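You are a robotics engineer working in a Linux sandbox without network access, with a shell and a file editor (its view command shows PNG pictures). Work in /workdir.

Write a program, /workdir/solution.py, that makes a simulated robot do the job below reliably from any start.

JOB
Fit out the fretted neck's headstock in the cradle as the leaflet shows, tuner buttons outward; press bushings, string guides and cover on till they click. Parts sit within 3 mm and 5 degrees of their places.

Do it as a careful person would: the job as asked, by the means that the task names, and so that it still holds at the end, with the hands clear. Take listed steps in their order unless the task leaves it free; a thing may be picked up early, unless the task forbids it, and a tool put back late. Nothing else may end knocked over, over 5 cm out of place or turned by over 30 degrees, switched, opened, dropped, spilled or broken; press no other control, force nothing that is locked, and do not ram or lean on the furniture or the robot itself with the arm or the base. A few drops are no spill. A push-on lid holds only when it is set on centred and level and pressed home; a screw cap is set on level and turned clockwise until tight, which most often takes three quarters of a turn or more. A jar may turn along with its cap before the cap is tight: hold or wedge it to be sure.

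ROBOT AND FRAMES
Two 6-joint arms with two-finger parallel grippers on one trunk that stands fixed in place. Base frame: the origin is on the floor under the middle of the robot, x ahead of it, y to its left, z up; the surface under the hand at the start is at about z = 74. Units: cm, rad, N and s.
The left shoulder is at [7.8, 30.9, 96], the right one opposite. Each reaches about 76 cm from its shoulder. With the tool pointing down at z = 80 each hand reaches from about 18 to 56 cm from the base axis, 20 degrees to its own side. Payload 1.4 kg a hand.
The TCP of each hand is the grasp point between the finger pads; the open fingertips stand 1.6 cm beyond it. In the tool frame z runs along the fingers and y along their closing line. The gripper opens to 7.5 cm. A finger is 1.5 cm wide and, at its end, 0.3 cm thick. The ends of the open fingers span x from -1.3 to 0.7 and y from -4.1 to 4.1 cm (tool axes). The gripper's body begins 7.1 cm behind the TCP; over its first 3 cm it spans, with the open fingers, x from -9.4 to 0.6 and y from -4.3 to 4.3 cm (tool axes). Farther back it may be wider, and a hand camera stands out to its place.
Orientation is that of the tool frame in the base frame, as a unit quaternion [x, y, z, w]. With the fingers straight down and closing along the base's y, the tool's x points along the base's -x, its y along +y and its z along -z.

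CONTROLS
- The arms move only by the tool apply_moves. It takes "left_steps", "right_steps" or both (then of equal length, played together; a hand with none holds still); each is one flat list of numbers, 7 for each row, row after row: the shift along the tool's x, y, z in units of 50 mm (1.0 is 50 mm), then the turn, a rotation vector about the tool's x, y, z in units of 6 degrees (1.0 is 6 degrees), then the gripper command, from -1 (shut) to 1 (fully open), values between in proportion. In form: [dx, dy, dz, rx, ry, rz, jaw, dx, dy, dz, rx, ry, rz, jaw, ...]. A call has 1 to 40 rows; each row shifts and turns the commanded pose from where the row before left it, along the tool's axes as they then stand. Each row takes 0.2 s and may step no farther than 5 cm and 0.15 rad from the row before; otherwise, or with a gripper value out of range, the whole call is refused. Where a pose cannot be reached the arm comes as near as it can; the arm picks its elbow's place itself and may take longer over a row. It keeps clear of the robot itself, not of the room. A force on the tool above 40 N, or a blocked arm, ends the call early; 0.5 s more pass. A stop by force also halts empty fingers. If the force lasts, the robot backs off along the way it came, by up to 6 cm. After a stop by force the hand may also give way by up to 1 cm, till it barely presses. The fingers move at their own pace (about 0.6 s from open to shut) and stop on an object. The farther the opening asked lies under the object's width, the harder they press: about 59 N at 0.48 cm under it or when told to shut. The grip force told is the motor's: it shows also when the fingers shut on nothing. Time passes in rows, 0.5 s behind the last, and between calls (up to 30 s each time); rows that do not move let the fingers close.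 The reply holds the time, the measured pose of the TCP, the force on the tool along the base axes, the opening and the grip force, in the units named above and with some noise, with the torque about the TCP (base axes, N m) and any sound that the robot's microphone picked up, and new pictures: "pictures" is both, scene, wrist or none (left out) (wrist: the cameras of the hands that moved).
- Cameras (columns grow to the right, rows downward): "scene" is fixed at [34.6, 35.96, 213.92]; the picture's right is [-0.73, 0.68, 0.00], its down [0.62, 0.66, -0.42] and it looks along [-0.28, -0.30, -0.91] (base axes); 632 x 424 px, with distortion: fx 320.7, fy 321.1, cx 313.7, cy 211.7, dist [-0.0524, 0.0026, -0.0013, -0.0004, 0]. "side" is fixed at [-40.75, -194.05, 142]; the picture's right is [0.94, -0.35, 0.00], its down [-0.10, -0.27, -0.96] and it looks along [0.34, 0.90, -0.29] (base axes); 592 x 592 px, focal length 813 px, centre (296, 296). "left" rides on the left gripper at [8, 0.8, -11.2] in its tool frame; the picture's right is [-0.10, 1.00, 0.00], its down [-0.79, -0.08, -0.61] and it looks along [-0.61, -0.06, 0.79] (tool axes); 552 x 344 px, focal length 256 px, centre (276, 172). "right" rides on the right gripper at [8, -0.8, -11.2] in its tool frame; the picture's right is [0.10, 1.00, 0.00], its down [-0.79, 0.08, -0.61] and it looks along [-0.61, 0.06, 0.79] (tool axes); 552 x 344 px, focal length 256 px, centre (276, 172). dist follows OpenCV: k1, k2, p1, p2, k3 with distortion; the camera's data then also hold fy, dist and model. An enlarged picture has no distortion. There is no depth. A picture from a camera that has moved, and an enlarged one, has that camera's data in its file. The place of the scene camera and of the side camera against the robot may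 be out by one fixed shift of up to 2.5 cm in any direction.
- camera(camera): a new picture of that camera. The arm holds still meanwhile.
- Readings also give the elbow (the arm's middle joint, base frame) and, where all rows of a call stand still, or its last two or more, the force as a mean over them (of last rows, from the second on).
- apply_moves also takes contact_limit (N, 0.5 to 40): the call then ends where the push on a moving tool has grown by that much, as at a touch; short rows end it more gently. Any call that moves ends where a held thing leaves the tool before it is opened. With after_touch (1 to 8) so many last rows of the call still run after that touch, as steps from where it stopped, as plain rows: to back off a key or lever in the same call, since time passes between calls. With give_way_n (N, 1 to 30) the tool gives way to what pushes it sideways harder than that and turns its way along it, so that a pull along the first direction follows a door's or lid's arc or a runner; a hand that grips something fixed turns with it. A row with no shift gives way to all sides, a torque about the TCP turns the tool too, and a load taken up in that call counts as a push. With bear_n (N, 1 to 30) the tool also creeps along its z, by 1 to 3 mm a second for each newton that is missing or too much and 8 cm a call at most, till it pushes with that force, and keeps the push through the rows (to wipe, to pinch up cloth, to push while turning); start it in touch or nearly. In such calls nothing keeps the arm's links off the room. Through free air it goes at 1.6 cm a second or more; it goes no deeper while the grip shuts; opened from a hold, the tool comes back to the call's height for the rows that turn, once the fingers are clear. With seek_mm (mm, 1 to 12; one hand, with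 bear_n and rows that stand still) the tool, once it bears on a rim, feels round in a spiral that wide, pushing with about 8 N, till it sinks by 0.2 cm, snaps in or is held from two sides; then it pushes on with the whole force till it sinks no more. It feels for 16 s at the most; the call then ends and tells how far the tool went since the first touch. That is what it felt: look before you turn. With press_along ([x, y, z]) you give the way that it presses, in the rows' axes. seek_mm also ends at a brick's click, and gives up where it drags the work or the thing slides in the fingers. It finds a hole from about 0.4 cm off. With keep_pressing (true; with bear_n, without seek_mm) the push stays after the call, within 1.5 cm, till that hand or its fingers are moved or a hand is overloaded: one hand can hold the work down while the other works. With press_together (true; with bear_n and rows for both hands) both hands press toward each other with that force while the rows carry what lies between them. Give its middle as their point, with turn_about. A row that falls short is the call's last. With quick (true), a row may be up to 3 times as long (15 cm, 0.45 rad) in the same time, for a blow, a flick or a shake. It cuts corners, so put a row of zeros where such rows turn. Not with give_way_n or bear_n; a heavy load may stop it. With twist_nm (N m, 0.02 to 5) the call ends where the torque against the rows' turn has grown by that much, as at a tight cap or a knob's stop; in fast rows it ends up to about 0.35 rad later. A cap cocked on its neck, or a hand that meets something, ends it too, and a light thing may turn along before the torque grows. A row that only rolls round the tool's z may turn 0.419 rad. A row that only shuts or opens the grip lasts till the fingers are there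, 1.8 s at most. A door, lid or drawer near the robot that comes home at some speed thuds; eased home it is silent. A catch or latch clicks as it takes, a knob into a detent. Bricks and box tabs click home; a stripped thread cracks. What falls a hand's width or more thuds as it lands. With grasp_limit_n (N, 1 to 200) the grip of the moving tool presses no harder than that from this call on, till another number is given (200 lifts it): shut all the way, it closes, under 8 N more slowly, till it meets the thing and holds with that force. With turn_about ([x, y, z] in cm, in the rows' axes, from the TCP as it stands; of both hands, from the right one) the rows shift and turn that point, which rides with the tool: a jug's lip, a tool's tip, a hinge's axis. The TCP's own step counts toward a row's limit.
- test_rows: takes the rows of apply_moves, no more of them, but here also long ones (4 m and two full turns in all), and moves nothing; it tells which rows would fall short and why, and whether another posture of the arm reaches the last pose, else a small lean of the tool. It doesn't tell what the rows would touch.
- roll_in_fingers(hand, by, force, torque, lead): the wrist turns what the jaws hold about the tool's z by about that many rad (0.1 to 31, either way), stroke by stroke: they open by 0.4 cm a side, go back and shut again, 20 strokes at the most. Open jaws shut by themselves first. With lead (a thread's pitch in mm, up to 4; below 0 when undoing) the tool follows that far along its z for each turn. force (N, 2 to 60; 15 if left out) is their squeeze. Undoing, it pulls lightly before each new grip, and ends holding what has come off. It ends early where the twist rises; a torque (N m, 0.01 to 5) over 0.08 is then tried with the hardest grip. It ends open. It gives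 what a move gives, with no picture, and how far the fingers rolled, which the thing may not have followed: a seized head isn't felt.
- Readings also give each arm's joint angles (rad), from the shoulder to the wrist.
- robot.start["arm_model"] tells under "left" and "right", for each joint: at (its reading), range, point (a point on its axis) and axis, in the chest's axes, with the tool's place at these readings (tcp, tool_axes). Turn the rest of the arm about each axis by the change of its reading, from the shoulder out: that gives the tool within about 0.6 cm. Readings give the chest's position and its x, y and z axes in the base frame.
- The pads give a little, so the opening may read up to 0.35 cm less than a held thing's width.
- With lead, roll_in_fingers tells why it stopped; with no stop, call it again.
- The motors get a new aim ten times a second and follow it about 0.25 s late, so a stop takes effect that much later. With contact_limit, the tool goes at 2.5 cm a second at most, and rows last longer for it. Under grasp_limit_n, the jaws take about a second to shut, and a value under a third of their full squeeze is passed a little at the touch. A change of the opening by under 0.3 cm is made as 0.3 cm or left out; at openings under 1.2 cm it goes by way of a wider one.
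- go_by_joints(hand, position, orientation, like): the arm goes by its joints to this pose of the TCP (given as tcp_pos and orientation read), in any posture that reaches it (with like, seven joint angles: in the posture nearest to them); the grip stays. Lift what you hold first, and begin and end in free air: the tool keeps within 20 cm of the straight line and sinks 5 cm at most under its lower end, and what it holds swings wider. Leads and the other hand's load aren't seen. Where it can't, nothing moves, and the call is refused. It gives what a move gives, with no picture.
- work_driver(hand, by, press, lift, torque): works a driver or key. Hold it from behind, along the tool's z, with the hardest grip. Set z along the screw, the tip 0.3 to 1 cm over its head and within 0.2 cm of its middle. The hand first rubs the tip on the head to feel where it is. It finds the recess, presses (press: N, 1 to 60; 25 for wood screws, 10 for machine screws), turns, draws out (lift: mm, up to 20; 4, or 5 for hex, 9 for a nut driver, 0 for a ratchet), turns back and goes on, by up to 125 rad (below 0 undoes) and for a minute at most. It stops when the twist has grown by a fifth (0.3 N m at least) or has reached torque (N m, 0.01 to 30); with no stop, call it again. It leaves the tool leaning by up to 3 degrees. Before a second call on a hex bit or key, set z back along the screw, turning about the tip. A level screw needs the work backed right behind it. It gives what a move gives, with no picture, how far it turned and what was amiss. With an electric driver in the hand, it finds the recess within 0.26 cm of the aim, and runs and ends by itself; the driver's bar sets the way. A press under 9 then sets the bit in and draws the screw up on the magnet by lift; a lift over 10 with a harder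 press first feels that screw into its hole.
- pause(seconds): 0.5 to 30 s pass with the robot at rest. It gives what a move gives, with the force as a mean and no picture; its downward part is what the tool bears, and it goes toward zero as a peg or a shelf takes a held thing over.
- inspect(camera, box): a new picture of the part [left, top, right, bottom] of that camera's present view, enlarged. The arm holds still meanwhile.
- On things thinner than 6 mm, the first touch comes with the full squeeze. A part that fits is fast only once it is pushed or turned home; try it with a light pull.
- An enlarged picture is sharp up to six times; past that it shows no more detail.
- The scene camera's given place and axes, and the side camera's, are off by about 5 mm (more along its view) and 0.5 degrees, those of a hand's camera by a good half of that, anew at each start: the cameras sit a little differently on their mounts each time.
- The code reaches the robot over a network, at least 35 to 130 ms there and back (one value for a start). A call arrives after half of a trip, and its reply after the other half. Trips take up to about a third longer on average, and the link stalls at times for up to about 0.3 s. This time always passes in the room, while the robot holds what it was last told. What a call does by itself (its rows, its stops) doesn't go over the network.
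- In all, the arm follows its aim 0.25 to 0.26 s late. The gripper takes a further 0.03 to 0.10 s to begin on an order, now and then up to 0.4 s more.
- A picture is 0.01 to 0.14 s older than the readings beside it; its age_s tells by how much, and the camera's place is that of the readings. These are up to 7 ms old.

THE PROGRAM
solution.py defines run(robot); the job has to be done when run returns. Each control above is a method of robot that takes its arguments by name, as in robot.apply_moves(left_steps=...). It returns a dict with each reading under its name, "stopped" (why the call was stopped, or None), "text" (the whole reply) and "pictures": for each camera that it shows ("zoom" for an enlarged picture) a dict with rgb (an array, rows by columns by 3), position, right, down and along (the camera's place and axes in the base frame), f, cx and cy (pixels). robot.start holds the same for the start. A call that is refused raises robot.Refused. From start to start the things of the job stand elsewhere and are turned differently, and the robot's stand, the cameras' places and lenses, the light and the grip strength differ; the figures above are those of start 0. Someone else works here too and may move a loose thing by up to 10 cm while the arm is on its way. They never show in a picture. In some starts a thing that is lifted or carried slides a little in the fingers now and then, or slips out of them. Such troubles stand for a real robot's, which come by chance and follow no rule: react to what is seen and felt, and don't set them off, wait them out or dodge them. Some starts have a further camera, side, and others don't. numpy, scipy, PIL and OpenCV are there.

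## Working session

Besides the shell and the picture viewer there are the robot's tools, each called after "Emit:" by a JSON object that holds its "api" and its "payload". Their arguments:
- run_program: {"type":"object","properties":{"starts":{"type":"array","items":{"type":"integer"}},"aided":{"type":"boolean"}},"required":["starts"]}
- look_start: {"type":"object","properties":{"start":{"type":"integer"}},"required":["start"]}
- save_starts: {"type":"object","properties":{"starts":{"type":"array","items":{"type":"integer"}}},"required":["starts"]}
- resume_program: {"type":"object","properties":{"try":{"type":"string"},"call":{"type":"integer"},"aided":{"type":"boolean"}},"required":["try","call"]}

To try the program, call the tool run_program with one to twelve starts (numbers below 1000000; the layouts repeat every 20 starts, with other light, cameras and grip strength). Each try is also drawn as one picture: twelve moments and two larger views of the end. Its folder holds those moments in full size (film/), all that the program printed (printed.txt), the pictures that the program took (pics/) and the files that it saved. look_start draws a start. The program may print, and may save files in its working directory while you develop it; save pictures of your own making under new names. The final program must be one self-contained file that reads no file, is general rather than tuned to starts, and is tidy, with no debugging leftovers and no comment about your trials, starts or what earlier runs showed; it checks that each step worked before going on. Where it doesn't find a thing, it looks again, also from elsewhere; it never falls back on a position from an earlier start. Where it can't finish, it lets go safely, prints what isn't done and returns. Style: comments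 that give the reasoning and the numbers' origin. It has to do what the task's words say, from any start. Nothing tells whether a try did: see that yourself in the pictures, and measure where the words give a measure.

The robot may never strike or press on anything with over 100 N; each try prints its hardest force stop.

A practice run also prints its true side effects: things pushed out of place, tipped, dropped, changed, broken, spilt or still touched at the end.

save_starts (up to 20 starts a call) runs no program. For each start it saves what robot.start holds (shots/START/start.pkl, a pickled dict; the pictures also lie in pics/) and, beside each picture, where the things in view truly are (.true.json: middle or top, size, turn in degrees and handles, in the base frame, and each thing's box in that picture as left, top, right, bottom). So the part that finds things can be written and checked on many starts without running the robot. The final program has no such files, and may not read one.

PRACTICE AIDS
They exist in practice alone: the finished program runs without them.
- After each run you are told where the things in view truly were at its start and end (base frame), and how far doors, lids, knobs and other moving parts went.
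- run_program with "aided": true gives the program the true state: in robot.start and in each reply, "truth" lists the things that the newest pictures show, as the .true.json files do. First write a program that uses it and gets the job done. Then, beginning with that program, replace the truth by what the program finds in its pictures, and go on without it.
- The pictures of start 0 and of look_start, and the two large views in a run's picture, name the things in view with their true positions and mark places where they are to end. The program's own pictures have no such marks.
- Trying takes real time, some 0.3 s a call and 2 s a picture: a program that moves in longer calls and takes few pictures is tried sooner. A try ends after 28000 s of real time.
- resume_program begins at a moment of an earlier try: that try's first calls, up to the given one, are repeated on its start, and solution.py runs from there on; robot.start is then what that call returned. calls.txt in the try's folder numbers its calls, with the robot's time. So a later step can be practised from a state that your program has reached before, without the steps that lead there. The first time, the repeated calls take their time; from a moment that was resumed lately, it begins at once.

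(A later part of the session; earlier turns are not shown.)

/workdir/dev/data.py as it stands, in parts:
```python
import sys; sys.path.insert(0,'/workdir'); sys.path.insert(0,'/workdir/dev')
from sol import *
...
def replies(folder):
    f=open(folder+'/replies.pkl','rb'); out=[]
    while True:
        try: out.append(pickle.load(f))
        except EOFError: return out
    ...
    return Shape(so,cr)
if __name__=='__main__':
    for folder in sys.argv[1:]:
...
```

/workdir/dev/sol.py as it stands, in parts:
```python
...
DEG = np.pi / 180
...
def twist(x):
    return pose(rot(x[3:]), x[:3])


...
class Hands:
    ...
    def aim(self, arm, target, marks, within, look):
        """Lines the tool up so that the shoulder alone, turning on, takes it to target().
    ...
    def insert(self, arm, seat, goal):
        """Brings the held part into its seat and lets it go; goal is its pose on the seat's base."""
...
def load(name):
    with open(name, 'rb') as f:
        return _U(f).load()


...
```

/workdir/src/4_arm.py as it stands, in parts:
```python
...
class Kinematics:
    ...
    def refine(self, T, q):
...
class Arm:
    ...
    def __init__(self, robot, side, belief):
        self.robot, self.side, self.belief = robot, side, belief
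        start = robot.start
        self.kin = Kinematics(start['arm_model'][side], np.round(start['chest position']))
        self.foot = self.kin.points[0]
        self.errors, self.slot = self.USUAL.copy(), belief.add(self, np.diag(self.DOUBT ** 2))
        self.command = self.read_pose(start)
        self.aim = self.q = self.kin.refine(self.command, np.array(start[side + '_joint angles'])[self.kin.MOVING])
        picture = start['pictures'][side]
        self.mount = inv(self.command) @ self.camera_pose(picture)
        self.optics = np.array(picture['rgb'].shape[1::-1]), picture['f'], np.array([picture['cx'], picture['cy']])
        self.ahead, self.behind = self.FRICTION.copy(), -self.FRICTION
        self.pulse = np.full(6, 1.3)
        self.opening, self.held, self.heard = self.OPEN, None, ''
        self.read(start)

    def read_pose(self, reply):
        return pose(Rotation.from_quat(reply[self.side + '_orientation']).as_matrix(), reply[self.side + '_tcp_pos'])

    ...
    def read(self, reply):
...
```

```bash
cd /workdir; sed -n '/CHECKPOINT/,$p' runs/017_start3/log.txt | cut -c1-230 | sed 's/TRUTH machine head/T/' | head -150
```

```text
[c115 p49 cpu20] CHECKPOINT 115 time None
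[c115 p49 cpu20] PLAN machine head [41.8  0.5 74.8] right cost 0.5 hold 0 yaw 45 pitch 20 open 1.6 seat [-3.8  2.4  2. ]
[c116 p49 cpu20]   grip right 1.60 -> 1.62
[c121 p50 cpu21]   confirm [41.81  0.46 74.78] in tool [2.86 0.58 7.15] T [40.6, 0.2, 75.9] yaw 92.0 tilt 0
[c124 p50 cpu21]     move right [42.21  0.42 79.87] lean20 miss [0.04 0.01 0.08] in 3
[c125 p51 cpu21]   confirm [41.81  0.44 74.79] in tool [2.   0.43 4.72] T [40.6, 0.2, 75.9] yaw 92.0 tilt 0
[c126 p51 cpu21]     move right [42.21  0.4  77.9 ] lean20 miss [0.04 0.06 0.08] in 1
[c127 p52 cpu22]   confirm [41.8   0.43 74.79] in tool [1.38 0.42 2.86] T [40.6, 0.2, 75.9] yaw 92.0 tilt 0
[c128 p52 cpu22]   grip right 0.00 -> 0.45
[c129 p52 cpu22]     move right [42.24  0.43 79.47] lean20 miss [-0.24 -0.13 -0.85] in 1
[c130 p53 cpu22]   held [0.38 0.   0.93] tilt 0.6
[c130 p53 cpu22] INSERT machine head [-3.8  2.4  2. ]
[c135 p53 cpu22]   watch from [31.  10.3 92.9] worker eye [ 43.4 -14.9  89.1] [50.7  -6.68 81.45] lean19
[c137 p55 cpu22]   observe 2 xy [-0.065  0.079] h 1.515 tilt 0.2 turn 0.0 sd [0.019 0.017 0.019 0.425 0.453 0.43 ] T [49.1, -6.9, 79.4] yaw 90.0 tilt 0
[c139 p55 cpu22]     move right [50.85 -6.81 80.58] lean19 miss [-0.03  0.02  0.07] in 2
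[c141 p57 cpu22]   observe 2 xy [-0.027  0.023] h 0.726 tilt 0.2 turn 0.3 sd [0.016 0.016 0.016 0.359 0.381 0.348] T [49.2, -7.0, 78.6] yaw 90.0 tilt 0
[c146 p57 cpu22]     creep [ 0.   0.   0.  -6.8  3.   5.3] got [ 4.1 -0.2 -1.7 -6.1  3.2  3.5] tcp [0.085 0.263 0.08 ] in 5
[c148 p59 cpu22]   observe 2 xy [0.16  0.138] h 0.766 tilt 0.5 turn 0.2 sd [0.015 0.015 0.016 0.333 0.352 0.311] T [49.3, -6.9, 78.7] yaw 90.0 tilt 0
[c152 p59 cpu22]     creep [0.  0.  0.  1.1 3.1 2.4] got [ 2.3 -0.6 -0.4  2.2  3.1  0.9] tcp [-0.062  0.048  0.037] in 4
[c154 p61 cpu23]   observe 2 xy [0.145 0.106] h 0.779 tilt 0.5 turn 0.1 sd [0.015 0.015 0.015 0.321 0.338 0.29 ] T [49.3, -6.9, 78.7] yaw 90.0 tilt 0
[c156 p61 cpu23]     push 2.0 0 [ 0.  15.1  0.  -0.   0.   0. ] got [ 1.5 12.9  1.   0.1  0.1  0.8] tcp [-0.276  0.028 -0.642] in 2
[c158 p63 cpu23]   observe 2 xy [-0.06  -0.002] h 0.140 tilt 0.5 turn 0.1 sd [0.018 0.017 0.017 0.418 0.446 0.422] T [49.1, -7.0, 78.0] yaw 90.0 tilt 1
[c161 p63 cpu23]     push 4.0 0.0 [ -3.2  -2.2  15.3 -20.1  -6.7   0. ] got [ -4.3  -7.8  20.5 -22.8  -8.5   0.8] tcp [ 0.037 -0.049 -0.095] in 3
[c163 p65 cpu23]   observe 2 xy [-0.003  0.102] h -0.010 tilt 0.6 turn 0.1 sd [0.019 0.017 0.017 0.425 0.456 0.433] T [49.2, -6.9, 77.9] yaw 90.0 tilt 0
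[c163 p65 cpu23]   let go
[c164 p65 cpu23]   grip right 1.35 -> 1.37
[c165 p65 cpu23]     move right [50.78 -6.68 82.94] lean20 miss [-0.08  0.01 -0.24] in 1
[c167 p67 cpu23]   observe 2 xy [-0.006  0.092] h -0.014 tilt 0.3 turn 0.1 sd [0.019 0.018 0.018 0.454 0.477 0.444] T [49.2, -6.9, 77.9] yaw 90.0 tilt 0
[c167 p67 cpu23] CHECK machine head done
[c167 p67 cpu23] CHECKPOINT 167 time None
[c167 p67 cpu23] PLAN machine head [36.   6.9 74.8] right cost 0.6 hold 0 yaw 30 pitch 20 open 1.6 seat [0.  2.4 2. ]
[c168 p67 cpu23]   grip right 1.60 -> 1.65
[c173 p68 cpu24]   confirm [35.95  6.88 74.79] in tool [2.74 0.6  6.64] T [34.8, 6.7, 75.9] yaw 86.0 tilt 0
[c174 p68 cpu24]     move right [36.33  6.81 79.88] lean20 miss [ 0.04 -0.1   0.05] in 1
[c175 p69 cpu24]   confirm [35.96  6.89 74.8 ] in tool [1.97 0.35 4.65] T [34.8, 6.7, 75.9] yaw 86.0 tilt 0
[c176 p69 cpu24]     move right [36.35  6.82 77.92] lean20 miss [-0.06  0.04 -0.05] in 1
[c177 p70 cpu24]   confirm [35.95  6.87 74.8 ] in tool [1.31 0.33 2.74] T [34.8, 6.7, 75.9] yaw 86.0 tilt 0
[c185 p70 cpu24]     creep [ 0.  -2.1  0.   0.1 -3.5  0.8] got [-2.6 -2.1  7.2 -3.5 -5.   0.1] tcp [-0.082 -0.09  -0.045] in 8
[c186 p71 cpu24]   confirm [35.96  6.88 74.8 ] in tool [1.1  0.29 2.69] T [34.8, 6.7, 75.9] yaw 86.0 tilt 0
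[c190 p71 cpu24]     creep [ 0.  -4.3  0.  -4.2  1.4 -0.1] got [ 1.7 -5.1 -2.4 -2.8  1.1  2.3] tcp [0.131 0.207 0.304] in 4
[c191 p72 cpu25]   confirm [35.96  6.88 74.8 ] in tool [1.43 0.19 2.85] T [34.8, 6.7, 75.9] yaw 86.0 tilt 0
[c192 p72 cpu25]   grip right 0.00 -> 0.45
[c193 p72 cpu25]     move right [36.36  6.89 79.51] lean20 miss [-0.1  -0.12 -0.15] in 1
[c194 p73 cpu25]   held [ 0.38 -0.    0.97] tilt 0.5
[c194 p73 cpu25] INSERT machine head [0.  2.4 2. ]
[c199 p73 cpu25]   watch from [30.2 13.1 92.8] worker eye [42.1 -9.8 89.1] [50.82 -2.96 81.58] lean20
[c201 p75 cpu25]   observe 2 xy [-0.001  0.182] h 1.663 tilt 0.2 turn 0.6 sd [0.018 0.019 0.02  0.44  0.432 0.429] T [49.2, -3.0, 79.6] yaw 89.0 tilt 0
[c202 p75 cpu25]     move right [50.82 -3.03 80.62] lean20 miss [-0.05 -0.07 -0.11] in 1
[c204 p77 cpu25]   observe 2 xy [ 0.043 -0.2  ] h 0.604 tilt 0.3 turn 0.1 sd [0.015 0.017 0.017 0.374 0.363 0.348] T [49.2, -3.4, 78.5] yaw 89.0 tilt 1
[c210 p77 cpu25]     creep [ 0.   0.   0.  -6.5 -9.2  1.1] got [ 2.9  0.3 -2.8 -6.8 -9.   0.4] tcp [0.067 0.372 0.109] in 6
[c212 p79 cpu25]   observe 2 xy [0.194 0.125] h 0.663 tilt 0.6 turn 0.4 sd [0.015 0.017 0.017 0.351 0.335 0.311] T [49.4, -3.1, 78.6] yaw 88.0 tilt 0
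[c222 p79 cpu25]     creep [ 0.   0.   0.   4.1 -1.8 -7.8] got [ 0.5 -1.3 -1.3  3.8 -1.4 -6.1] tcp [-0.048  0.028  0.098] in 10
[c224 p81 cpu25]   observe 2 xy [0.183 0.155] h 0.684 tilt 0.8 turn 0.6 sd [0.015 0.017 0.017 0.343 0.324 0.299] T [49.3, -3.0, 78.6] yaw 85.0 tilt 0
[c231 p81 cpu26]     creep [  0.    0.    0.    4.   -0.8 -10.1] got [ 2.4  0.2 -4.9  3.9  2.6 -9.4] tcp [0.03  0.043 0.117] in 7
[c233 p83 cpu26]   observe 2 xy [0.259 0.148] h 0.728 tilt 1.0 turn 0.6 sd [0.014 0.017 0.017 0.338 0.315 0.289] T [49.4, -3.0, 78.7] yaw 86.0 tilt 0
[c244 p83 cpu26]     creep [ 0.   0.   0.   5.8 -2.9 -9.4] got [ 2.  -0.6 -0.7  5.8 -1.9 -6.9] tcp [-0.153  0.042  0.039] in 11
[c246 p85 cpu26]   observe 2 xy [0.168 0.121] h 0.747 tilt 0.9 turn 0.4 sd [0.014 0.017 0.017 0.334 0.314 0.284] T [49.3, -3.0, 78.7] yaw 86.0 tilt 0
[c248 p85 cpu26]     push 2.0 0 [ 0.  13.8  0.  -0.  -0.  -0. ] got [-1.9 16.7 -3.4 -2.7  1.9  1.5] tcp [-0.014 -0.151 -0.721] in 2
[c250 p87 cpu26]   observe 2 xy [0.05  0.036] h -0.009 tilt 0.6 turn 2.8 sd [0.018 0.018 0.018 0.441 0.424 0.421] T [49.2, -3.1, 77.9] yaw 86.0 tilt 1
[c250 p87 cpu26]   let go
[c251 p87 cpu26]   grip right 1.35 -> 1.37
[c252 p87 cpu26]     move right [50.83 -2.95 82.94] lean19 miss [ 0.02 -0.02 -0.08] in 1
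[c254 p89 cpu26]   observe 2 xy [0.028 0.021] h -0.027 tilt 0.4 turn 4.0 sd [0.019 0.019 0.019 0.466 0.468 0.446] T [49.2, -3.1, 77.9] yaw 86.0 tilt 0
[c254 p89 cpu26] SETBACK the machine head is not in its seat [50.388 -2.945 76.732]
[c254 p89 cpu26] RECOVER [50.388 -2.945 76.732]
[c257 p89 cpu26]     move right [50.9  -3.02 85.34] lean19 miss [0.02 0.07 0.02] in 1
[c261 p91 cpu27] take_in [46.2 -8.1 74.8] refused string guide w1.3 s0.16 tilt90 lev1 shown0.71
[c261 p91 cpu27] CHECKPOINT 261 time None
[c261 p91 cpu28] PLAN machine head [50.4 -2.9 76.8] right cost 0.8 hold 0 yaw 30 pitch 25 open 1.6 seat [0.  2.4 2. ]
[c262 p91 cpu28]   grip right 1.60 -> 1.65
[c265 p92 cpu29]   confirm [50.38 -2.94 76.77] in tool [3.43 0.29 6.75] T [49.2, -3.1, 77.9] yaw 86.0 tilt 0
[c266 p92 cpu29]     move right [50.73 -3.05 81.85] lean25 miss [0.06 0.04 0.03] in 1
[c267 p93 cpu29]   confirm [50.39 -2.94 76.75] in tool [2.44 0.25 4.46] T [49.2, -3.1, 77.9] yaw 86.0 tilt 0
[c268 p93 cpu29]     move right [50.74 -3.05 79.87] lean25 miss [0.07 0.05 0.16] in 1
[c269 p94 cpu29]   confirm [50.39 -2.94 76.74] in tool [1.67 0.24 2.78] T [49.2, -3.1, 77.9] yaw 86.0 tilt 0
[c271 p94 cpu29]     creep [ 0.   2.   0.   2.2  0.8 -0.2] got [ 2.4  2.2 -1.5  0.3  1.   0.5] tcp [-0.04   0.078 -0.069] in 2
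[c272 p95 cpu29]   confirm [50.39 -2.94 76.75] in tool [1.63 0.24 2.64] T [49.2, -3.1, 77.9] yaw 86.0 tilt 0
[c273 p95 cpu29]   grip right 0.00 -> 0.45
[c274 p95 cpu29]     move right [50.82 -2.99 81.41] lean25 miss [-0.19 -0.1  -0.53] in 1
[c275 p96 cpu29]   held [ 0.47 -0.    0.94] tilt 0.8
[c275 p96 cpu29] INSERT machine head [0.  2.4 2. ]
[c277 p96 cpu29]   watch from [30.4 13.  93. ] worker eye [ 42.  -10.8  87.8] [50.69 -3.03 81.23] lean25
[c279 p98 cpu29]   observe 2 xy [-0.055 -0.079] h 1.239 tilt 0.3 turn 1.2 sd [0.018 0.018 0.018 0.43  0.428 0.434] T [49.1, -3.2, 79.2] yaw 88.0 tilt 1
[c280 p98 cpu29]     move right [50.81 -2.99 80.66] lean25 miss [ 0.1   0.08 -0.01] in 1
[c282 p100 cpu29]   observe 2 xy [0.105 0.15 ] h 0.652 tilt 0.3 turn 0.3 sd [0.016 0.016 0.016 0.363 0.361 0.351] T [49.3, -3.0, 78.6] yaw 89.0 tilt 1
[c292 p100 cpu29]     creep [ 0.   0.   0.   2.   1.6 -7.1] got [ 3.8  0.7 -2.9  1.2  2.2 -5.9] tcp [-0.012  0.124  0.052] in 10
[c294 p102 cpu30]   observe 2 xy [0.178 0.131] h 0.681 tilt 0.4 turn 0.2 sd [0.015 0.016 0.016 0.34  0.338 0.316] T [49.3, -3.1, 78.6] yaw 89.0 tilt 1
[c295 p102 cpu30]     creep [ 0.   0.   0.   3.5 -0.  -3.7] got [-0.  -0.5 -0.   3.4  1.9 -2.4] tcp [-0.028 -0.092  0.007] in 1
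[c297 p104 cpu30]   observe 2 xy [0.157 0.072] h 0.669 tilt 0.4 turn 0.1 sd [0.014 0.015 0.015 0.327 0.321 0.293] T [49.3, -3.1, 78.6] yaw 89.0 tilt 1
[c299 p104 cpu30]     creep [ 0.   0.   0.   1.6 -1.1 -0.6] got [ 0.2 -1.2  0.3  1.9 -1.9  1.8] tcp [-0.041  0.002  0.046] in 2
[c301 p106 cpu30]   observe 2 xy [0.113 0.115] h 0.661 tilt 0.2 turn 0.2 sd [0.014 0.015 0.015 0.32  0.313 0.279] T [49.3, -3.1, 78.6] yaw 89.0 tilt 1
[c304 p106 cpu30]     creep [ 0.   0.   0.   1.3  1.  -3.5] got [ 4.2  0.1 -0.9  1.9  1.5 -2. ] tcp [-0.083  0.102  0.012] in 3
[c306 p108 cpu30]   observe 2 xy [0.107 0.136] h 0.677 tilt 0.3 turn 0.0 sd [0.014 0.016 0.015 0.316 0.309 0.272] T [49.3, -3.1, 78.6] yaw 89.0 tilt 1
[c311 p108 cpu30]     creep [ 0.   0.   0.   1.2  2.6 -1.5] got [-0.5 -1.  -0.6  0.8  1.8  1.3] tcp [ 0.027 -0.018  0.064] in 5
[c313 p110 cpu30]   observe 2 xy [0.169 0.097] h 0.686 tilt 0.4 turn 0.2 sd [0.014 0.016 0.015 0.315 0.307 0.27 ] T [49.3, -3.1, 78.6] yaw 89.0 tilt 1
[c322 p110 cpu30]     creep [ 0.   0.   0.   2.4 -0.9 -2.7] got [ 1.5  0.2 -2.   2.1 -0.4 -1. ] tcp [-0.004  0.032  0.041] in 9
[c324 p110 cpu30]     push 2.0 0 [ 0.  13.4  0.  -0.   0.  -0. ] got [ 1.1 10.6  0.3  0.5  1.3 -0.1] tcp [-0.174 -0.067 -0.542] in 2
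[c326 p112 cpu30]   observe 2 xy [-0.01  -0.009] h 0.156 tilt 0.6 turn 0.5 sd [0.018 0.018 0.017 0.428 0.429 0.427] T [49.2, -3.2, 78.1] yaw 89.0 tilt 1
[c328 p112 cpu30]     push 4.0 0.0 [ -3.2  -2.9  18.3 -22.  -11.   -8.7] got [ -3.5  -5.2  17.8 -19.9 -12.9  -7.8] tcp [ 0.009 -0.046 -0.141] in 2
[c330 p114 cpu30]   observe 2 xy [-0.004  0.04 ] h -0.026 tilt 0.2 turn 0.0 sd [0.018 0.018 0.017 0.434 0.444 0.437] T [49.2, -3.2, 77.9] yaw 90.0 tilt 1
[c330 p114 cpu30]   let go
[c331 p114 cpu30]   grip right 1.35 -> 1.37
[c332 p114 cpu31]     move right [50.79 -2.97 82.92] lean25 miss [-0.01  0.03 -0.2 ] in 1
[c334 p116 cpu31]   observe 2 xy [-0.011  0.039] h -0.019 tilt 0.4 turn 0.4 sd [0.019 0.018 0.018 0.458 0.471 0.454] T [49.2, -3.2, 77.9] yaw 90.0 tilt 0
[c334 p116 cpu31] CHECK machine head done
[c334 p116 cpu31] CHECKPOINT 334 time None
[c334 p116 cpu31] PLAN machine head [40.  11.9 74.8] left cost 0.7 hold 0 yaw 345 pitch 25 open 1.6 seat [3.8 2.4 2. ]
[c335 p116 cpu31]   grip left 1.60 -> 1.60
[c338 p117 cpu31]   confirm [39.99 11.95 74.8 ] in tool [ 3.8  -0.12  7.  ] T [38.9, 11.4, 75.9] yaw 117.0 tilt 0
[c339 p117 cpu31]     move left [40.28 12.17 79.88] lean25 miss [-0.09  0.01 -0.02] in 1
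[c340 p118 cpu32]   confirm [39.98 11.94 74.8 ] in tool [ 2.26 -0.37  4.55] T [38.9, 11.4, 75.9] yaw 117.0 tilt 0
[c341 p118 cpu32]     move left [40.27 12.16 77.91] lean25 miss [-0.02  0.08 -0.1 ] in 1
[c342 p119 cpu32]   confirm [39.98 11.94 74.8 ] in tool [ 1.42 -0.37  2.65] T [38.9, 11.4, 75.9] yaw 117.0 tilt 0
[c347 p119 cpu32]     creep [ 0.  -3.2  0.   0.2 -3.6  0.9] got [-1.7 -4.1  1.2 -2.  -2.4 -0.9] tcp [ 0.089 -0.001  0.142] in 5
[c348 p120 cpu32]   confirm [39.98 11.95 74.8 ] in tool [ 1.56 -0.28  2.73] T [38.9, 11.4, 75.9] yaw 117.0 tilt 0
[c349 p120 cpu32]   grip left 0.00 -> 0.45
[c350 p120 cpu32]     move left [40.32 12.18 79.46] lean25 miss [ 0.02 -0.01  0.1 ] in 1
[c351 p121 cpu32]   held [0.37 0.   0.96] tilt 0.7
[c351 p121 cpu32] INSERT machine head [3.8 2.4 2. ]
[c364 p121 cpu32]   watch from [ 30.1 -14.3  93.2] worker eye [42.1  9.3 88.6] [50.86  0.85 81.83] lean25
[c366 p123 cpu33]   observe 2 xy [0.105 0.066] h 1.796 tilt 0.6 turn 0.4 sd [0.018 0.019 0.019 0.432 0.454 0.444] T [49.3, 0.6, 79.7] yaw 91.0 tilt 1
[c367 p123 cpu33]     move left [50.74  0.89 80.61] lean25 miss [-0.05  0.03  0.06] in 1
[c369 p125 cpu33]   observe 2 xy [-0.141 -0.113] h 0.771 tilt 0.4 turn 0.1 sd [0.016 0.016 0.016 0.365 0.377 0.356] T [49.1, 0.5, 78.7] yaw 90.0 tilt 1
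[c381 p125 cpu33]     creep [ 0.   0.   0.  -8.6  7.8 -2.2] got [ 1.2 -1.6 -0.  -7.7  7.4 -0.1] tcp [ 0.236 -0.033  0.138] in 12
[c383 p127 cpu33]   observe 2 xy [ 0.137 -0.143] h 0.866 tilt 0.4 turn 0.3 sd [0.015 0.016 0.016 0.341 0.348 0.32 ] T [49.3, 0.5, 78.8] yaw 91.0 tilt 0
[c385 p127 cpu33]     creep [ 0.   0.7  0.  -0.1  0.9 -5.1] got [ 1.7 -0.1  0.1 -0.3  1.5 -2.9] tcp [-0.006 -0.028  0.011] in 2
[c387 p129 cpu33]   observe 2 xy [ 0.147 -0.137] h 0.859 tilt 0.4 turn 0.2 sd [0.014 0.016 0.015 0.327 0.33  0.295] T [49.3, 0.5, 78.8] yaw 91.0 tilt 0
[c389 p129 cpu33]     push 2.0 0 [ 0.  15.9  0.  -0.   0.  -0. ] got [-0.2 11.6  1.5 -0.7  1.  -1.3] tcp [-0.133  0.157 -0.619] in 2
[c391 p131 cpu33]   observe 2 xy [-0.044  0.005] h 0.197 tilt 0.3 turn 0.5 sd [0.017 0.017 0.017 0.43  0.438 0.428] T [49.2, 0.6, 78.1] yaw 91.0 tilt 1
[c394 p131 cpu33]     push 4.0 0.0 [ -1.6   0.1  13.6 -18.5  -6.1  -9.4] got [ -4.9  -0.6  12.8 -18.7  -8.8  -7.9] tcp [ 0.139  0.11  -0.235] in 3
[c396 p133 cpu33]   observe 2 xy [0.074 0.054] h -0.015 tilt 0.2 turn 0.2 sd [0.018 0.018 0.017 0.438 0.451 0.441] T [49.3, 0.7, 77.9] yaw 90.0 tilt 1
[c396 p133 cpu33]   let go
[c397 p133 cpu33]   grip left 1.35 -> 1.37
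[c398 p133 cpu33]     move left [50.81  0.93 82.93] lean25 miss [-0.1   0.04 -0.3 ] in 1
[c400 p135 cpu34]   observe 2 xy [0.079 0.057] h -0.019 tilt 0.6 turn 0.3 sd [0.019 0.018 0.018 0.459 0.469 0.454] T [49.3, 0.6, 77.9] yaw 90.0 tilt 0
[c400 p135 cpu34] CHECK machine head done
[c400 p135 cpu34] CHECKPOINT 400 time None
[c400 p135 cpu34] PLAN machine head [42.4 25.3 74.8] left cost 1.5 hold 0 yaw 15 pitch 30 open 1.6 seat [ 3.8 -2.4  2. ]
[c401 p135 cpu34]   grip left 1.60 -> 1.65
[c404 p136 cpu35]   confirm [42.43 25.31 74.8 ] in tool [3.57 0.48 7.15] T [42.4, 25.8, 75.9] yaw -34.0 tilt 0
[c407 p136 cpu35]     move left [42.04 24.9  79.87] lean30 miss [ 0.04 -0.05  0.06] in 3
[c408 p137 cpu35]   confirm [42.45 25.3  74.81] in tool [2.21 0.29 4.64] T [42.4, 25.8, 75.9] yaw -34.0 tilt 0
[c409 p137 cpu35]     move left [42.06 24.9  77.9 ] lean30 miss [0.07 0.07 0.15] in 1
[c410 p138 cpu35]   confirm [42.45 25.3  74.81] in tool [1.26 0.28 2.97] T [42.4, 25.8, 75.9] yaw -34.0 tilt 0
[c414 p138 cpu35]     creep [ 0.   2.6  0.   1.2 -3.2  0.7] got [-0.2  2.7  0.9  0.8 -3.6 -1.1] tcp [-0.093  0.023 -0.124] in 4
[c415 p139 cpu35]   confirm [42.46 25.31 74.81] in tool [1.06 0.31 2.88] T [42.4, 25.8, 75.9] yaw -34.0 tilt 0
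[c416 p139 cpu35]   grip left 0.00 -> 0.45
[c417 p139 cpu35]     move left [42.05 24.93 79.35] lean30 miss [-0.01  0.01  0.11] in 1
[c418 p140 cpu35]   held [0.3  0.01 0.91] tilt 0.4
[c418 p140 cpu35] INSERT machine head [ 3.8 -2.4  2. ]
```

```bash
cd /workdir; head -5 runs/017_start3/calls.txt; tail -3 runs/017_start3/calls.txt
```

```text
1 0.1 s test_rows
2 3.6 s apply_moves
3 4.8 s apply_moves
4 5.0 s inspect
5 6.6 s apply_moves
534 670.6 s apply_moves
535 673.5 s apply_moves
536 673.6 s inspect
```

```bash
cd /workdir; cat > dev/trace.py <<'E'
import sys; sys.path.insert(0,'/workdir/dev')
from data import *
np.set_printoptions(precision=1, suppress=True, linewidth=200)
class FakeRobot:
    def __init__(s,st): s.start=st
def trace(folder):
    ck=sorted(glob.glob(folder+'/ck/*.pkl'))[0]; J=load(ck); c0=int(ck[-8:-4]); out=[]
    arms={a.side:a for a in J.scene.arms}
    for c,name,kw,r in replies(folder):
        if c<=c0 or name!='apply_moves': continue
        for side,a in arms.items():
            rows=kw.get(side+'_steps'); aims=[]
            for row in np.reshape(rows or [],(-1,7)):
                a.command=a.command@twist(np.r_[row[:3]*5,row[3:6]*6*DEG]); a.aim=a.kin.refine(a.command,a.aim); aims.append(a.aim)
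            q0=a.q.copy(); a.read(r)
            out.append(dict(c=c,side=side,aims=np.array(aims),aim=a.aim.copy(),q0=q0,q=a.q.copy(),t=r['time_s'],raw=np.array(r[side+'_joint angles'])[a.kin.MOVING],tcp=np.array(r[side+'_tcp_pos']),F=a.force))
    return out
if __name__=='__main__':
    for o in trace(sys.argv[1]):
        if o['side']==sys.argv[2] and int(sys.argv[3])<=o['c']<=int(sys.argv[4]):
            print(o['c'],'%.1f'%o['t'],len(o['aims']),'first',(o['aims'][0]-o['q0'])*1000 if len(o['aims']) else '', 'lag',(o['aim']-o['q'])*1000,'dq',(o['q']-o['q0'])*1000)
E
python3 dev/trace.py runs/017_start3 right 195 250;  python3 dev/trace.py runs/017_start3 right 330 420 | head -30
```

```text
196 261.9 8 first [ -1.7 -35.9 -21.   18.7   2.   -1.8] lag [  0.5 -13.3  13.  -16.8   2.3  -2.4] dq [ -1.9 -27.1 -42.4  78.2  -0.1   0.1]
197 265.8 16 first [-15.7  24.5 -14.3 -23.1 -13.8 -21.9] lag [-3.3 -3.9 -3.9 -0.1  0.1 -2.8] dq [-346.6  188.8 -346.6  132.  -128.5 -394.1]
199 272.2 0 first  lag [-3.2 -4.4 -1.6 -1.4  0.1 -2.8] dq [-0.1  0.6 -2.3  1.3  0.  -0. ]
202 274.7 7 first [-13.6  27.   22.8 -27.6 -15.4 -18.5] lag [-1.3 -8.3  2.4 -8.3  1.5  2.6] dq [ -4.7  13.7  16.2 -22.7  -5.4 -17.9]
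205 276.2 2 first [ -1.9  -6.4   2.8 -38.7 -34.9  -2.4] lag [-1.4 -7.1  4.3 -6.5  6.6 -2.4] dq [-0.5  0.7 -1.5 -0.7 -4.8 -0. ]
206 277.2 2 first [ -1.1  -5.8   1.4 -41.9 -28.4  -2. ] lag [-1.3 -5.8  1.8 -5.4  5.9 -2. ] dq [ 0.2  0.  -0.4 -0.4 -4.1  0. ]
207 278.3 2 first [ -1.1  -5.8   1.4 -44.9   1.8  -2. ] lag [-1.9 -5.7  1.9 -5.5  2.1 -2. ] dq [ 0.7 -0.1 -0.4 -0.4 -0.2  0.1]
208 279.3 2 first [ -1.1  -5.8   1.4 -47.9   1.8  -2. ] lag [-0.5 -5.7  1.3  3.9  3.6 -1.9] dq [-0.6 -0.1  0.1 -9.8 -1.8 -0. ]
209 280.3 2 first [-1.1 -5.8  1.4 28.2  1.8 -2. ] lag [ -2.5  -5.8   1.2 -13.1  -0.4  -1.9] dq [ 1.3 -0.   0.2  7.3  2.2 -0.1]
210 281.4 2 first [ -1.1  -5.8   1.4 -36.9   1.8  -2. ] lag [-2.1 -5.2  0.9 -1.7  2.1 -2.1] dq [ 1.  -0.7  0.5 -4.1 -0.3  0.1]
213 282.8 2 first [ -2.8  -4.1   0.6  24.3 -25.6 -33.1] lag [ -2.2  -4.6   1.2 -12.2   3.4   0.1] dq [-0.7  0.5 -0.6  5.1 -2.8 -3.1]
214 283.9 2 first [ -1.1  -5.8   1.4 -30.9   1.8 -31.9] lag [-0.2 -6.   2.6 -4.6  2.1  1.9] dq [-0.9  0.2 -1.2 -1.2 -0.3 -3.9]
215 285.0 2 first [ -1.1  -5.8   1.4 -29.9   1.8  -2. ] lag [-2.3 -5.6  1.4 -6.   0.5 -1.9] dq [ 1.1 -0.2  0.   0.1  1.3 -0.1]
216 286.0 2 first [ -1.1  -5.8   1.4 -33.7   1.8  -2. ] lag [-1.6 -5.6  0.8 -5.6  2.  -2. ] dq [ 0.5 -0.2  0.6 -0.3 -0.2  0. ]
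217 287.0 2 first [ -1.1  -5.8   1.4 -36.9   1.8  -2. ] lag [-1.1 -6.2  2.1 -6.   1.8 -2. ] dq [-0.1  0.4 -0.6  0.1  0.  -0. ]
218 288.1 2 first [ -1.1  -5.8   1.4 -40.7   1.8  -2. ] lag [-1.7 -5.   1.3 -1.4  1.4 -1.9] dq [ 0.6 -0.8  0.1 -4.5  0.4 -0.1]
219 289.1 2 first [-1.1 -5.8  1.4 29.2  1.8 -2. ] lag [ -1.3  -6.4   1.9 -15.1   1.8  -2. ] dq [ 0.1  0.6 -0.5  9.2 -0.   0. ]
220 290.1 2 first [ -1.1  -5.8   1.4 -40.6   1.8  -2. ] lag [-1.4 -5.   0.6  0.9  1.9 -2. ] dq [ 0.2 -0.8  0.8 -6.7 -0.1  0. ]
221 291.2 2 first [-1.1 -5.8  1.4 21.9  1.8 -2. ] lag [-0.1 -6.2  2.3 -8.7  3.1 -2.1] dq [-1.1  0.4 -0.9  2.8 -1.3  0.1]
222 292.2 2 first [ -1.1  -5.8   1.4 -31.2   1.8  -2. ] lag [-0.2 -6.   1.5 -3.8  1.5 -1.9] dq [-0.9  0.2 -0.  -2.1  0.3 -0.1]
225 293.7 2 first [ -2.3  -6.6   4.8  19.7  -0.2 -38.9] lag [ -1.7  -6.6   5.3 -11.5   0.3   5.4] dq [-0.6  0.  -0.5  2.5 -0.4 -7.9]
226 294.7 2 first [ -1.1  -5.8   1.4 -27.2   1.8 -27.3] lag [-2.5 -5.4  1.1 -5.4  0.6  0.1] dq [ 1.3 -0.4  0.3 -0.5  1.2 -2.1]
227 295.8 2 first [ -1.1  -5.8   1.4 -27.3   1.8  -2. ] lag [-2.1 -6.8  3.2 -6.6  1.5 -3.9] dq [ 0.9  1.  -1.8  0.7  0.4  1.9]
228 296.8 2 first [ -1.1  -5.8   1.4 -32.    1.8  -2. ] lag [-1.2 -5.7  1.6 -5.8  1.8  0. ] dq [ 0.1 -0.1 -0.1 -0.1 -0.  -2. ]
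229 297.9 2 first [ -1.1  -5.8   1.4 -35.5   1.8  -2. ] lag [-0.8 -5.7  1.6 -5.8  2.4 -2.1] dq [-0.3 -0.1 -0.1 -0.1 -0.5  0.1]
230 298.9 2 first [ -1.1  -5.8   1.4 -39.    1.8  -2. ] lag [-1.1 -5.4  1.1 -5.5  1.8 -2. ] dq [-0.1 -0.4  0.4 -0.4  0.  -0. ]
231 299.9 2 first [ -1.1  -5.8   1.4 -41.9   1.8  -2. ] lag [-1.1 -5.3  1.  -4.6  1.8 -2. ] dq [-0.  -0.5  0.4 -1.3  0.   0. ]
234 301.4 2 first [ -2.   -4.7   0.6  36.5 -26.9 -37.5] lag [ -1.6  -4.8   0.3 -13.7   5.8   4.9] dq [-0.4  0.1  0.3  7.2 -4.9 -7. ]
235 302.4 2 first [ -1.1  -5.8   1.4 -39.7  24.2  -2. ] lag [-1.  -6.8  3.1 -6.7 -2.2 -2. ] dq [-0.2  1.  -1.7  0.8  4.1 -0. ]
236 303.5 2 first [ -1.1  -5.8   1.4 -44.5 -20.2  -2. ] lag [-1.4 -4.4 -0.2 -1.1  1.9 -2. ] dq [ 0.2 -1.4  1.6 -4.7 -0.1  0. ]
237 304.6 2 first [ -1.1  -5.8   1.4  27.6 -23.   -2. ] lag [ -0.8  -6.    1.3 -12.9   1.7  -2. ] dq [-0.3  0.2  0.1  7.   0.1 -0. ]
238 305.6 2 first [ -1.1  -5.8   1.4 -40.7 -26.1  -2. ] lag [-1.4 -6.1  1.8  1.7  5.9 -2. ] dq [ 0.2  0.3 -0.4 -7.5 -4.1  0. ]
239 306.7 2 first [-1.1 -5.8  1.4 21.2 24.1 -2. ] lag [ -1.4  -6.7   3.1 -11.8  -0.1  -2. ] dq [ 0.3  0.9 -1.7  5.9  1.9  0. ]
240 307.7 2 first [ -1.1  -5.8   1.4 -31.    1.8  -2. ] lag [-2.2 -4.7 -0.4 -4.3  1.5 -1.9] dq [ 1.1 -1.1  1.9 -1.6  0.3 -0.1]
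241 308.8 2 first [ -1.1  -5.8   1.4 -29.6   1.8  -2. ] lag [-1.3 -5.3  1.5 -6.1  1.9 -2. ] dq [ 0.1 -0.5 -0.1  0.2 -0.   0. ]
242 309.8 2 first [ -1.1  -5.8   1.4 -33.5   1.8  -2. ] lag [-1.3 -5.7  1.5 -5.9  1.9 -2. ] dq [ 0.1 -0.1 -0.1 -0.  -0.   0. ]
243 310.9 2 first [ -1.1  -5.8   1.4 -37.1   1.8  -2. ] lag [-1.2 -6.3  2.1 -2.9  1.9 -2. ] dq [ 0.1  0.5 -0.6 -2.9 -0.  -0. ]
244 311.9 2 first [-1.1 -5.8  1.4 19.7  1.8 -2. ] lag [-1.  -6.5  2.4 -6.7  1.8 -2. ] dq [-0.1  0.7 -0.9  0.8  0.   0. ]
247 314.0 5 first [-2.9 29.1  2.7 -7.7 -0.2 -3.4] lag [-0.9 21.1  5.3 -4.3 -0.2 -3.4] dq [-2.1 18.3 -2.7 -3.4  0.  -0. ]
248 315.1 2 first [-1.   7.6  3.4 -5.1  0.8 -2.7] lag [ 0.4 -4.3  0.9 -4.7  1.9 -2. ] dq [-1.6 -1.6  0.5 -1.2 -0.1  0. ]
331 392.9 3 first [-1.6 -7.   3.3 -5.7  0.4 -6.1] lag [-1.4 -7.3  4.3 -6.5  0.3 -6.1] dq [-0.2  0.3 -1.   0.8  0.1  0. ]
332 395.1 8 first [ -1.2 -39.6 -18.2  18.5   0.7  -4. ] lag [ -2.1 -11.5   6.6  -7.2   1.2  -3.7] dq [  0.7 -35.4 -49.2  87.   -0.2   0.1]
335 396.9 0 first  lag [ -1.9 -12.9   8.7  -7.4   1.1  -3.7] dq [-0.2  1.5 -2.1  0.2  0.1 -0. ]
337 400.5 0 first  lag [ -1.4 -12.6   8.7  -6.6   0.9  -3.6] dq [-0.5 -0.4 -0.  -0.8  0.2 -0.1]
339 403.6 0 first  lag [ -1.4 -12.4   8.7  -6.7   0.9  -3.6] dq [-0.  -0.2 -0.   0.1  0.   0. ]
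341 405.9 0 first  lag [ -1.4 -12.2   8.7  -6.8   0.9  -3.6] dq [-0.  -0.2 -0.   0.1  0.   0. ]
343 407.1 0 first  lag [ -1.3 -12.3   8.9  -6.6   0.9  -3.6] dq [-0.1  0.1 -0.1 -0.2  0.  -0. ]
344 408.1 0 first  lag [ -1.3 -12.1   8.9  -6.7   0.9  -3.6] dq [-0.  -0.2 -0.   0.1  0.   0. ]
345 409.2 0 first  lag [ -1.5 -12.1   8.9  -6.7   1.   -1.6] dq [ 0.1 -0.   0.   0.  -0.  -2. ]
346 410.2 0 first  lag [ -1.5 -12.1   8.9  -6.7   1.   -1.6] dq [0. 0. 0. 0. 0. 0.]
347 411.3 0 first  lag [ -1.5 -11.9   8.9  -6.8   1.   -1.7] dq [-0.  -0.2 -0.   0.1  0.   0. ]
349 412.9 0 first  lag [ -1.5 -11.9   8.9  -6.8   1.   -1.7] dq [0. 0. 0. 0. 0. 0.]
350 415.2 0 first  lag [ -1.4 -11.8   9.   -6.7   0.9  -1.6] dq [-0.1 -0.1 -0.1 -0.1  0.  -0. ]
359 422.9 28 first [-13.9 -41.1  36.5 -30.5  16.   12.9] lag [  0.8 -10.8  -4.   -6.7   2.8  -0.4] dq [-1230.6  -855.2   646.7   480.7    75.3   153.9]
361 425.3 0 first  lag [  0.2 -10.6  -3.7  -6.7   2.1  -0.5] dq [ 0.6 -0.1 -0.2 -0.1  0.7  0.1]
362 429.2 0 first  lag [ -0.  -10.2  -3.5  -6.9   2.2  -1.5] dq [ 0.2 -0.5 -0.3  0.2 -0.1  1. ]
364 435.5 27 first [ 15.1 -39.5  30.2 -29.7   0.8   9.3] lag [ -3.9 -13.2   8.8  -5.1  -3.5  -6.6] dq [ 1304.8   120.5   277.  -1026.9     4.2     7. ]
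367 438.1 0 first  lag [ -3.7 -12.5   8.3  -5.   -3.5  -6.6] dq [-0.2 -0.7  0.4 -0.1  0.  -0. ]
370 439.5 0 first  lag [ -3.7 -12.5   8.3  -5.   -3.5  -6.6] dq [0. 0. 0. 0. 0. 0.]
371 440.5 0 first  lag [ -3.7 -12.5   8.3  -5.   -3.5  -6.6] dq [0. 0. 0. 0. 0. 0.]
372 441.6 0 first  lag [ -3.8 -12.1   8.2  -5.2  -3.5  -6.6] dq [ 0.1 -0.4  0.1  0.2 -0.   0. ]
373 442.6 0 first  lag [ -3.8 -12.3   8.4  -5.   -3.5  -5.6] dq [-0.   0.2 -0.2 -0.2  0.  -1. ]
374 443.7 0 first  lag [ -3.9 -12.1   8.2  -5.2  -3.5  -5.6] dq [ 0.1 -0.2  0.2  0.2 -0.   0. ]
375 444.7 0 first  lag [ -4.1 -12.2   8.3  -5.1  -3.4  -5.6] dq [ 0.2  0.1 -0.1 -0.1 -0.1  0. ]
376 445.8 0 first  lag [ -3.9 -12.1   8.2  -5.2  -3.5  -5.6] dq [-0.2 -0.1  0.1  0.1  0.1 -0. ]
377 446.8 0 first  lag [ -3.9 -11.9   8.2  -5.2  -3.5  -5.6] dq [ 0.  -0.2 -0.   0.1  0.  -0. ]
378 447.9 0 first  lag [ -4.1 -12.    8.3  -5.1  -3.4  -5.6] dq [ 0.2  0.1 -0.1 -0.1 -0.1  0. ]
379 448.9 0 first  lag [ -4.1 -12.    8.3  -5.1  -3.4  -5.6] dq [0. 0. 0. 0. 0. 0.]
380 449.9 0 first  lag [ -4.1 -12.    8.3  -5.1  -3.4  -5.6] dq [0. 0. 0. 0. 0. 0.]
381 451.0 0 first  lag [ -4.1 -11.8   8.4  -5.2  -3.4  -5.6] dq [ 0.  -0.2 -0.   0.1  0.  -0. ]
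```

```bash
cd /workdir; sed -n '/c418 p140/,$p' runs/017_start3/log.txt | cut -c1-200 | sed 's/TRUTH machine head/T/' | tail -32; echo; sed -n '/CHECKPOINT/,$p' runs/017_start5/log.txt | cut -c1-200 | sed 's/TRUTH machine head/T/' | grep -v "creep\|confirm\|move\|grip" | tail -60
```

```text
[c482 p162 cpu40] take_in [46.8 20.9 75.8] refused nothing
[c483 p163 cpu41] take_in [45.9 -3.3 74.8] refused cover w7.8 s0.56 tilt87 lev1 shown0.42
[c484 p164 cpu42] take_in [45.5 -1.8 74.8] TAKEN cover w10.4 s0.53 tilt87 lev1 shown0.69
[c485 p165 cpu43] take_in [46.6  6.4 76.6] refused nothing
[c486 p166 cpu44] take_in [56.7  1.6 77.2] refused nothing
[c487 p167 cpu45] take_in [51.6 -4.  77.2] refused nothing
[c487 p167 cpu45] CHECKPOINT 487 time None
[c487 p167 cpu45] PLAN machine head [39.6 17.5 74.8] left cost 5.2 hold 0 yaw 30 pitch 0 open 1.6 STOPOVER [33.3  9.6 74. ]
[c488 p167 cpu45]   grip left 1.60 -> 1.65
[c491 p168 cpu46]   confirm [39.53 17.52 74.8 ] in tool [0.47 0.71 7.76] T [38.5, 17.7, 75.9] yaw 66.0 tilt 0
[c492 p168 cpu46]     move left [40.02 17.39 79.78] lean0 miss [ 0.03  0.01 -0.04] in 1
[c493 p169 cpu46]   confirm [39.53 17.48 74.8 ] in tool [0.41 0.35 4.92] T [38.5, 17.7, 75.9] yaw 66.0 tilt 0
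[c494 p169 cpu46]     move left [40.02 17.35 77.81] lean0 miss [ 0.06 -0.   -0.11] in 1
[c495 p170 cpu46]   confirm [39.52 17.48 74.8 ] in tool [0.38 0.44 2.89] T [38.5, 17.7, 75.9] yaw 66.0 tilt 0
[c499 p170 cpu46]     creep [ 0.  -3.   0.   4.8  1.6 -0.9] got [-3.2 -3.5  0.8  6.2 -0.3 -1.5] tcp [-0.1    0.143  0.134] in 4
[c500 p171 cpu46]   confirm [39.54 17.51 74.81] in tool [0.31 0.33 2.98] T [38.5, 17.7, 75.9] yaw 66.0 tilt 0
[c501 p171 cpu46]   grip left 0.00 -> 0.45
[c502 p171 cpu46]     move left [39.96 17.39 79.31] lean0 miss [-0.15  0.04 -0.18] in 1
[c503 p172 cpu46]   held [ 0.07 -0.02  0.86] tilt 0.9
[c510 p172 cpu47]     move right [ 26.68 -47.36  97.  ] lean10 miss [ 2.48  4.24 -8.  ] in 4
[c515 p172 cpu47]     move left [33.33  9.56 79.75] lean1 miss [-0.02 -0.05 -0.04] in 2
[c516 p173 cpu47]   held [ 0.08 -0.01  0.87] tilt 0.6
[c518 p173 cpu47]     move left [33.32  9.56 78.11] lean1 miss [ 0.14 -0.08 -0.03] in 2
[c523 p173 cpu47]     push 0.5 0 [  0.1  13.1   5.1 -18.1  -0.    0.1] got [ 0.   4.6  4.3 -9.8  0.1  0. ] tcp [-0.017  0.019 -0.243] in 5
[c523 p173 cpu47]   let go
[c524 p173 cpu47]   grip left 1.35 -> 1.37
[c525 p173 cpu47]     move left [33.44  9.49 80.94] lean0 miss [ 0.03 -0.08  0.  ] in 1
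[c525 p173 cpu47] CHECKPOINT 525 time 643.0
[c525 p173 cpu47] PLAN machine head [33.7  9.9 74.8] right cost 0.9 hold 0 yaw 75 pitch 25 open 1.6 seat [-3.8 -2.4  2. ]
[c526 p173 cpu47]   grip right 1.60 -> 1.65
[c535 p173 cpu48]     move right [33.4   9.46 82.48] lean25 miss [3.69 4.6  7.74] in 4
[c536 p174 cpu48] SETBACK the machine head is not where it was [33.716  9.912 74.793]

[c150 p65 cpu30]   observe 2 xy [-0.048 -0.092] h 0.812 tilt 0.4 turn 0.1 sd [0.016 0.013 0.017 0.342 0.423 0.324] T [39.1, 5.5, 78.7] yaw 91.0 tilt 0
[c155 p67 cpu31]   observe 2 xy [ 0.142 -0.179] h 0.797 tilt 0.9 turn 0.3 sd [0.016 0.013 0.017 0.31  0.395 0.291] T [39.3, 5.4, 78.7] yaw 91.0 tilt 1
[c158 p69 cpu31]   observe 2 xy [ 0.147 -0.173] h 0.802 tilt 1.0 turn 0.3 sd [0.015 0.012 0.015 0.289 0.38  0.272] T [39.3, 5.4, 78.7] yaw 91.0 tilt 1
[c161 p71 cpu31]   observe 2 xy [ 0.157 -0.163] h 0.800 tilt 1.0 turn 0.4 sd [0.015 0.012 0.015 0.277 0.374 0.262] T [39.3, 5.4, 78.7] yaw 91.0 tilt 1
[c164 p71 cpu31]     push 2.0 0 [ 0. 18.  0. -0.  0. -0.] got [-0.2 19.7  0.5 -3.5  0.3 -1.7] tcp [-0.151  0.149 -0.812] in 3
[c166 p73 cpu31]   observe 2 xy [-0.048  0.002] h 0.013 tilt 0.7 turn 0.7 sd [0.019 0.015 0.018 0.363 0.512 0.401] T [39.1, 5.6, 77.9] yaw 91.0 tilt 0
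[c166 p73 cpu31]   let go
[c170 p75 cpu31]   observe 2 xy [-0.039  0.022] h 0.000 tilt 0.7 turn 0.9 sd [0.019 0.016 0.019 0.457 0.499 0.422] T [39.1, 5.6, 77.9] yaw 91.0 tilt 0
[c170 p75 cpu31] CHECK machine head done
[c170 p75 cpu31] CHECKPOINT 170 time None
[c170 p75 cpu31] PLAN machine head [37.7 29.1 74.8] left cost 0.1 hold 0 yaw 345 pitch 5 open 1.6 seat [0.  2.4 2. ]
[c189 p80 cpu32]   held [0.25 0.01 0.93] tilt 0.4
[c189 p80 cpu32] INSERT machine head [0.  2.4 2. ]
[c198 p80 cpu33]   watch from [ 27.5 -20.9  93.1] worker eye [32.1  4.4 92. ] [40.46  1.4  81.49] lean5
[c200 p82 cpu33]   observe 2 xy [0.163 0.008] h 1.621 tilt 0.5 turn 0.5 sd [0.019 0.017 0.022 0.461 0.446 0.406] T [39.4, 1.8, 79.5] yaw 90.0 tilt 0
[c203 p84 cpu33]   observe 2 xy [ 0.114 -0.112] h 0.808 tilt 0.1 turn 0.3 sd [0.016 0.015 0.019 0.39  0.37  0.331] T [39.3, 1.7, 78.7] yaw 90.0 tilt 1
[c206 p86 cpu34]   observe 2 xy [ 0.169 -0.141] h 0.815 tilt 0.2 turn 0.1 sd [0.015 0.015 0.017 0.366 0.331 0.295] T [39.4, 1.7, 78.7] yaw 90.0 tilt 1
[c208 p86 cpu34]     push 2.0 0 [ 0.  17.5  0.  -0.  -0.  -0. ] got [-0.8 15.3  0.9 -0.9  0.  -2.3] tcp [-0.17   0.178 -0.678] in 2
[c210 p88 cpu34]   observe 2 xy [-0.054  0.044] h 0.192 tilt 0.1 turn 0.0 sd [0.019 0.016 0.02  0.484 0.415 0.406] T [39.2, 1.8, 78.1] yaw 90.0 tilt 1
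[c215 p88 cpu34]     push 4.0 0.0 [ 0.3  5.9  0.9 -7.8  0.6  1.1] got [-0.1  3.2  1.7 -3.  -0.4  4.1] tcp [-0.028 -0.007 -0.17 ] in 5
[c217 p90 cpu34]   observe 2 xy [-0.014  0.033] h 0.008 tilt 0.5 turn 0.4 sd [0.019 0.016 0.02  0.497 0.427 0.419] T [39.2, 1.8, 77.9] yaw 90.0 tilt 1
[c217 p90 cpu34]   let go
[c221 p92 cpu34]   observe 2 xy [-0.039  0.031] h -0.017 tilt 1.1 turn 0.3 sd [0.019 0.017 0.02  0.465 0.506 0.438] T [39.1, 1.8, 77.9] yaw 90.0 tilt 0
[c221 p92 cpu34] CHECK machine head done
[c221 p92 cpu34] CHECKPOINT 221 time None
[c221 p92 cpu34] PLAN machine head [23.3 12.9 74.8] right cost 0.2 hold 0 yaw 75 pitch 10 open 1.6 seat [-3.8 -2.4  2. ]
[c245 p97 cpu36]   held [ 0.14 -0.01  1.01] tilt 1.5
[c245 p97 cpu36] INSERT machine head [-3.8 -2.4  2. ]
[c251 p97 cpu36]   watch from [25.3 14.8 93.1] worker eye [36.9 -8.8 91.5] [44.92 -2.41 81.77] lean10
[c253 p99 cpu36]   observe 2 xy [0.126 0.085] h 2.059 tilt 0.1 turn 0.5 sd [0.015 0.019 0.02  0.444 0.429 0.413] T [46.5, -1.9, 80.0] yaw -91.0 tilt 1
[c256 p101 cpu36]   observe 2 xy [0.123 0.065] h 0.855 tilt 0.2 turn 0.5 sd [0.013 0.017 0.017 0.373 0.36  0.338] T [46.5, -2.0, 78.8] yaw -91.0 tilt 1
[c261 p103 cpu36]   observe 2 xy [0.183 0.145] h 0.863 tilt 0.5 turn 0.2 sd [0.013 0.016 0.017 0.347 0.331 0.307] T [46.6, -1.9, 78.8] yaw -91.0 tilt 1
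[c263 p103 cpu36]     push 2.0 0 [ 0.  17.5  0.  -0.  -0.  -0. ] got [-3.  19.4 -1.8  0.1 -0.7 -0.8] tcp [-0.111 -0.28  -0.841] in 2
[c265 p105 cpu36]   observe 2 xy [-0.045 -0.027] h 0.015 tilt 0.5 turn 0.6 sd [0.016 0.019 0.02  0.461 0.423 0.426] T [46.4, -2.1, 77.9] yaw -92.0 tilt 0
[c265 p105 cpu36]   let go
[c269 p107 cpu37]   observe 2 xy [-0.025 -0.023] h 0.005 tilt 0.4 turn 1.2 sd [0.017 0.02  0.021 0.484 0.484 0.464] T [46.4, -2.1, 77.9] yaw -92.0 tilt 0
[c269 p107 cpu37] CHECK machine head done
[c269 p107 cpu37] CHECKPOINT 269 time None
[c269 p107 cpu37] PLAN machine head [48.2 32.5 74.8] left cost 0.2 hold 0 yaw 45 pitch 10 open 1.6 seat [-3.8  2.4  2. ]
[c281 p111 cpu38]   held [0.2 0.  1. ] tilt 0.8
[c281 p111 cpu38] INSERT machine head [-3.8  2.4  2. ]
[c281 p111 cpu38] SETBACK no clear way for the right arm
[c281 p111 cpu38] RECOVER None
[c286 p112 cpu38]   held [ 0.2 -0.   1. ] tilt 0.2
[c293 p112 cpu38]     push 0.5 0 [  0.1  24.8   8.8 -33.5   0.    0.1] got [ -0.4  17.4   4.3 -15.2   0.3  -0.1] tcp [-0.119  0.037 -0.462] in 5
[c293 p112 cpu38]   let go
[c297 p112 cpu38] CHECKPOINT 297 time 389.8
[c297 p112 cpu38] PLAN machine head [29.4 26.8 74.8] left cost 0.3 hold 0 yaw 300 pitch -5 open 1.6 seat [-3.8  2.4  2. ]
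[c311 p117 cpu39]   held [ 0.07 -0.01  0.92] tilt 0.7
[c311 p117 cpu39] INSERT machine head [-3.8  2.4  2. ]
[c311 p117 cpu39] SETBACK no clear way for the right arm
[c311 p117 cpu39] RECOVER None
[c316 p118 cpu39]   held [ 0.07 -0.01  0.93] tilt 0.9
[c323 p118 cpu40]     push 0.5 0 [  0.2  17.5   5.5 -22.9  -0.    0.2] got [  2.6   5.9   8.7 -15.5  -0.4   0.1] tcp [-0.097  0.038 -0.313] in 5
[c323 p118 cpu40]   let go
[c326 p118 cpu40] CHECKPOINT 326 time 428.0
[c326 p118 cpu40] PLAN machine head [23.2 13.4 74.8] left cost 0.3 hold 0 yaw 285 pitch 5 open 1.6 seat [ 3.8 -2.4  2. ]
[c341 p123 cpu41]   held [0.14 0.   0.99] tilt 0.3
[c341 p123 cpu41] INSERT machine head [ 3.8 -2.4  2. ]
[c341 p123 cpu41] SETBACK no clear way for the right arm
```

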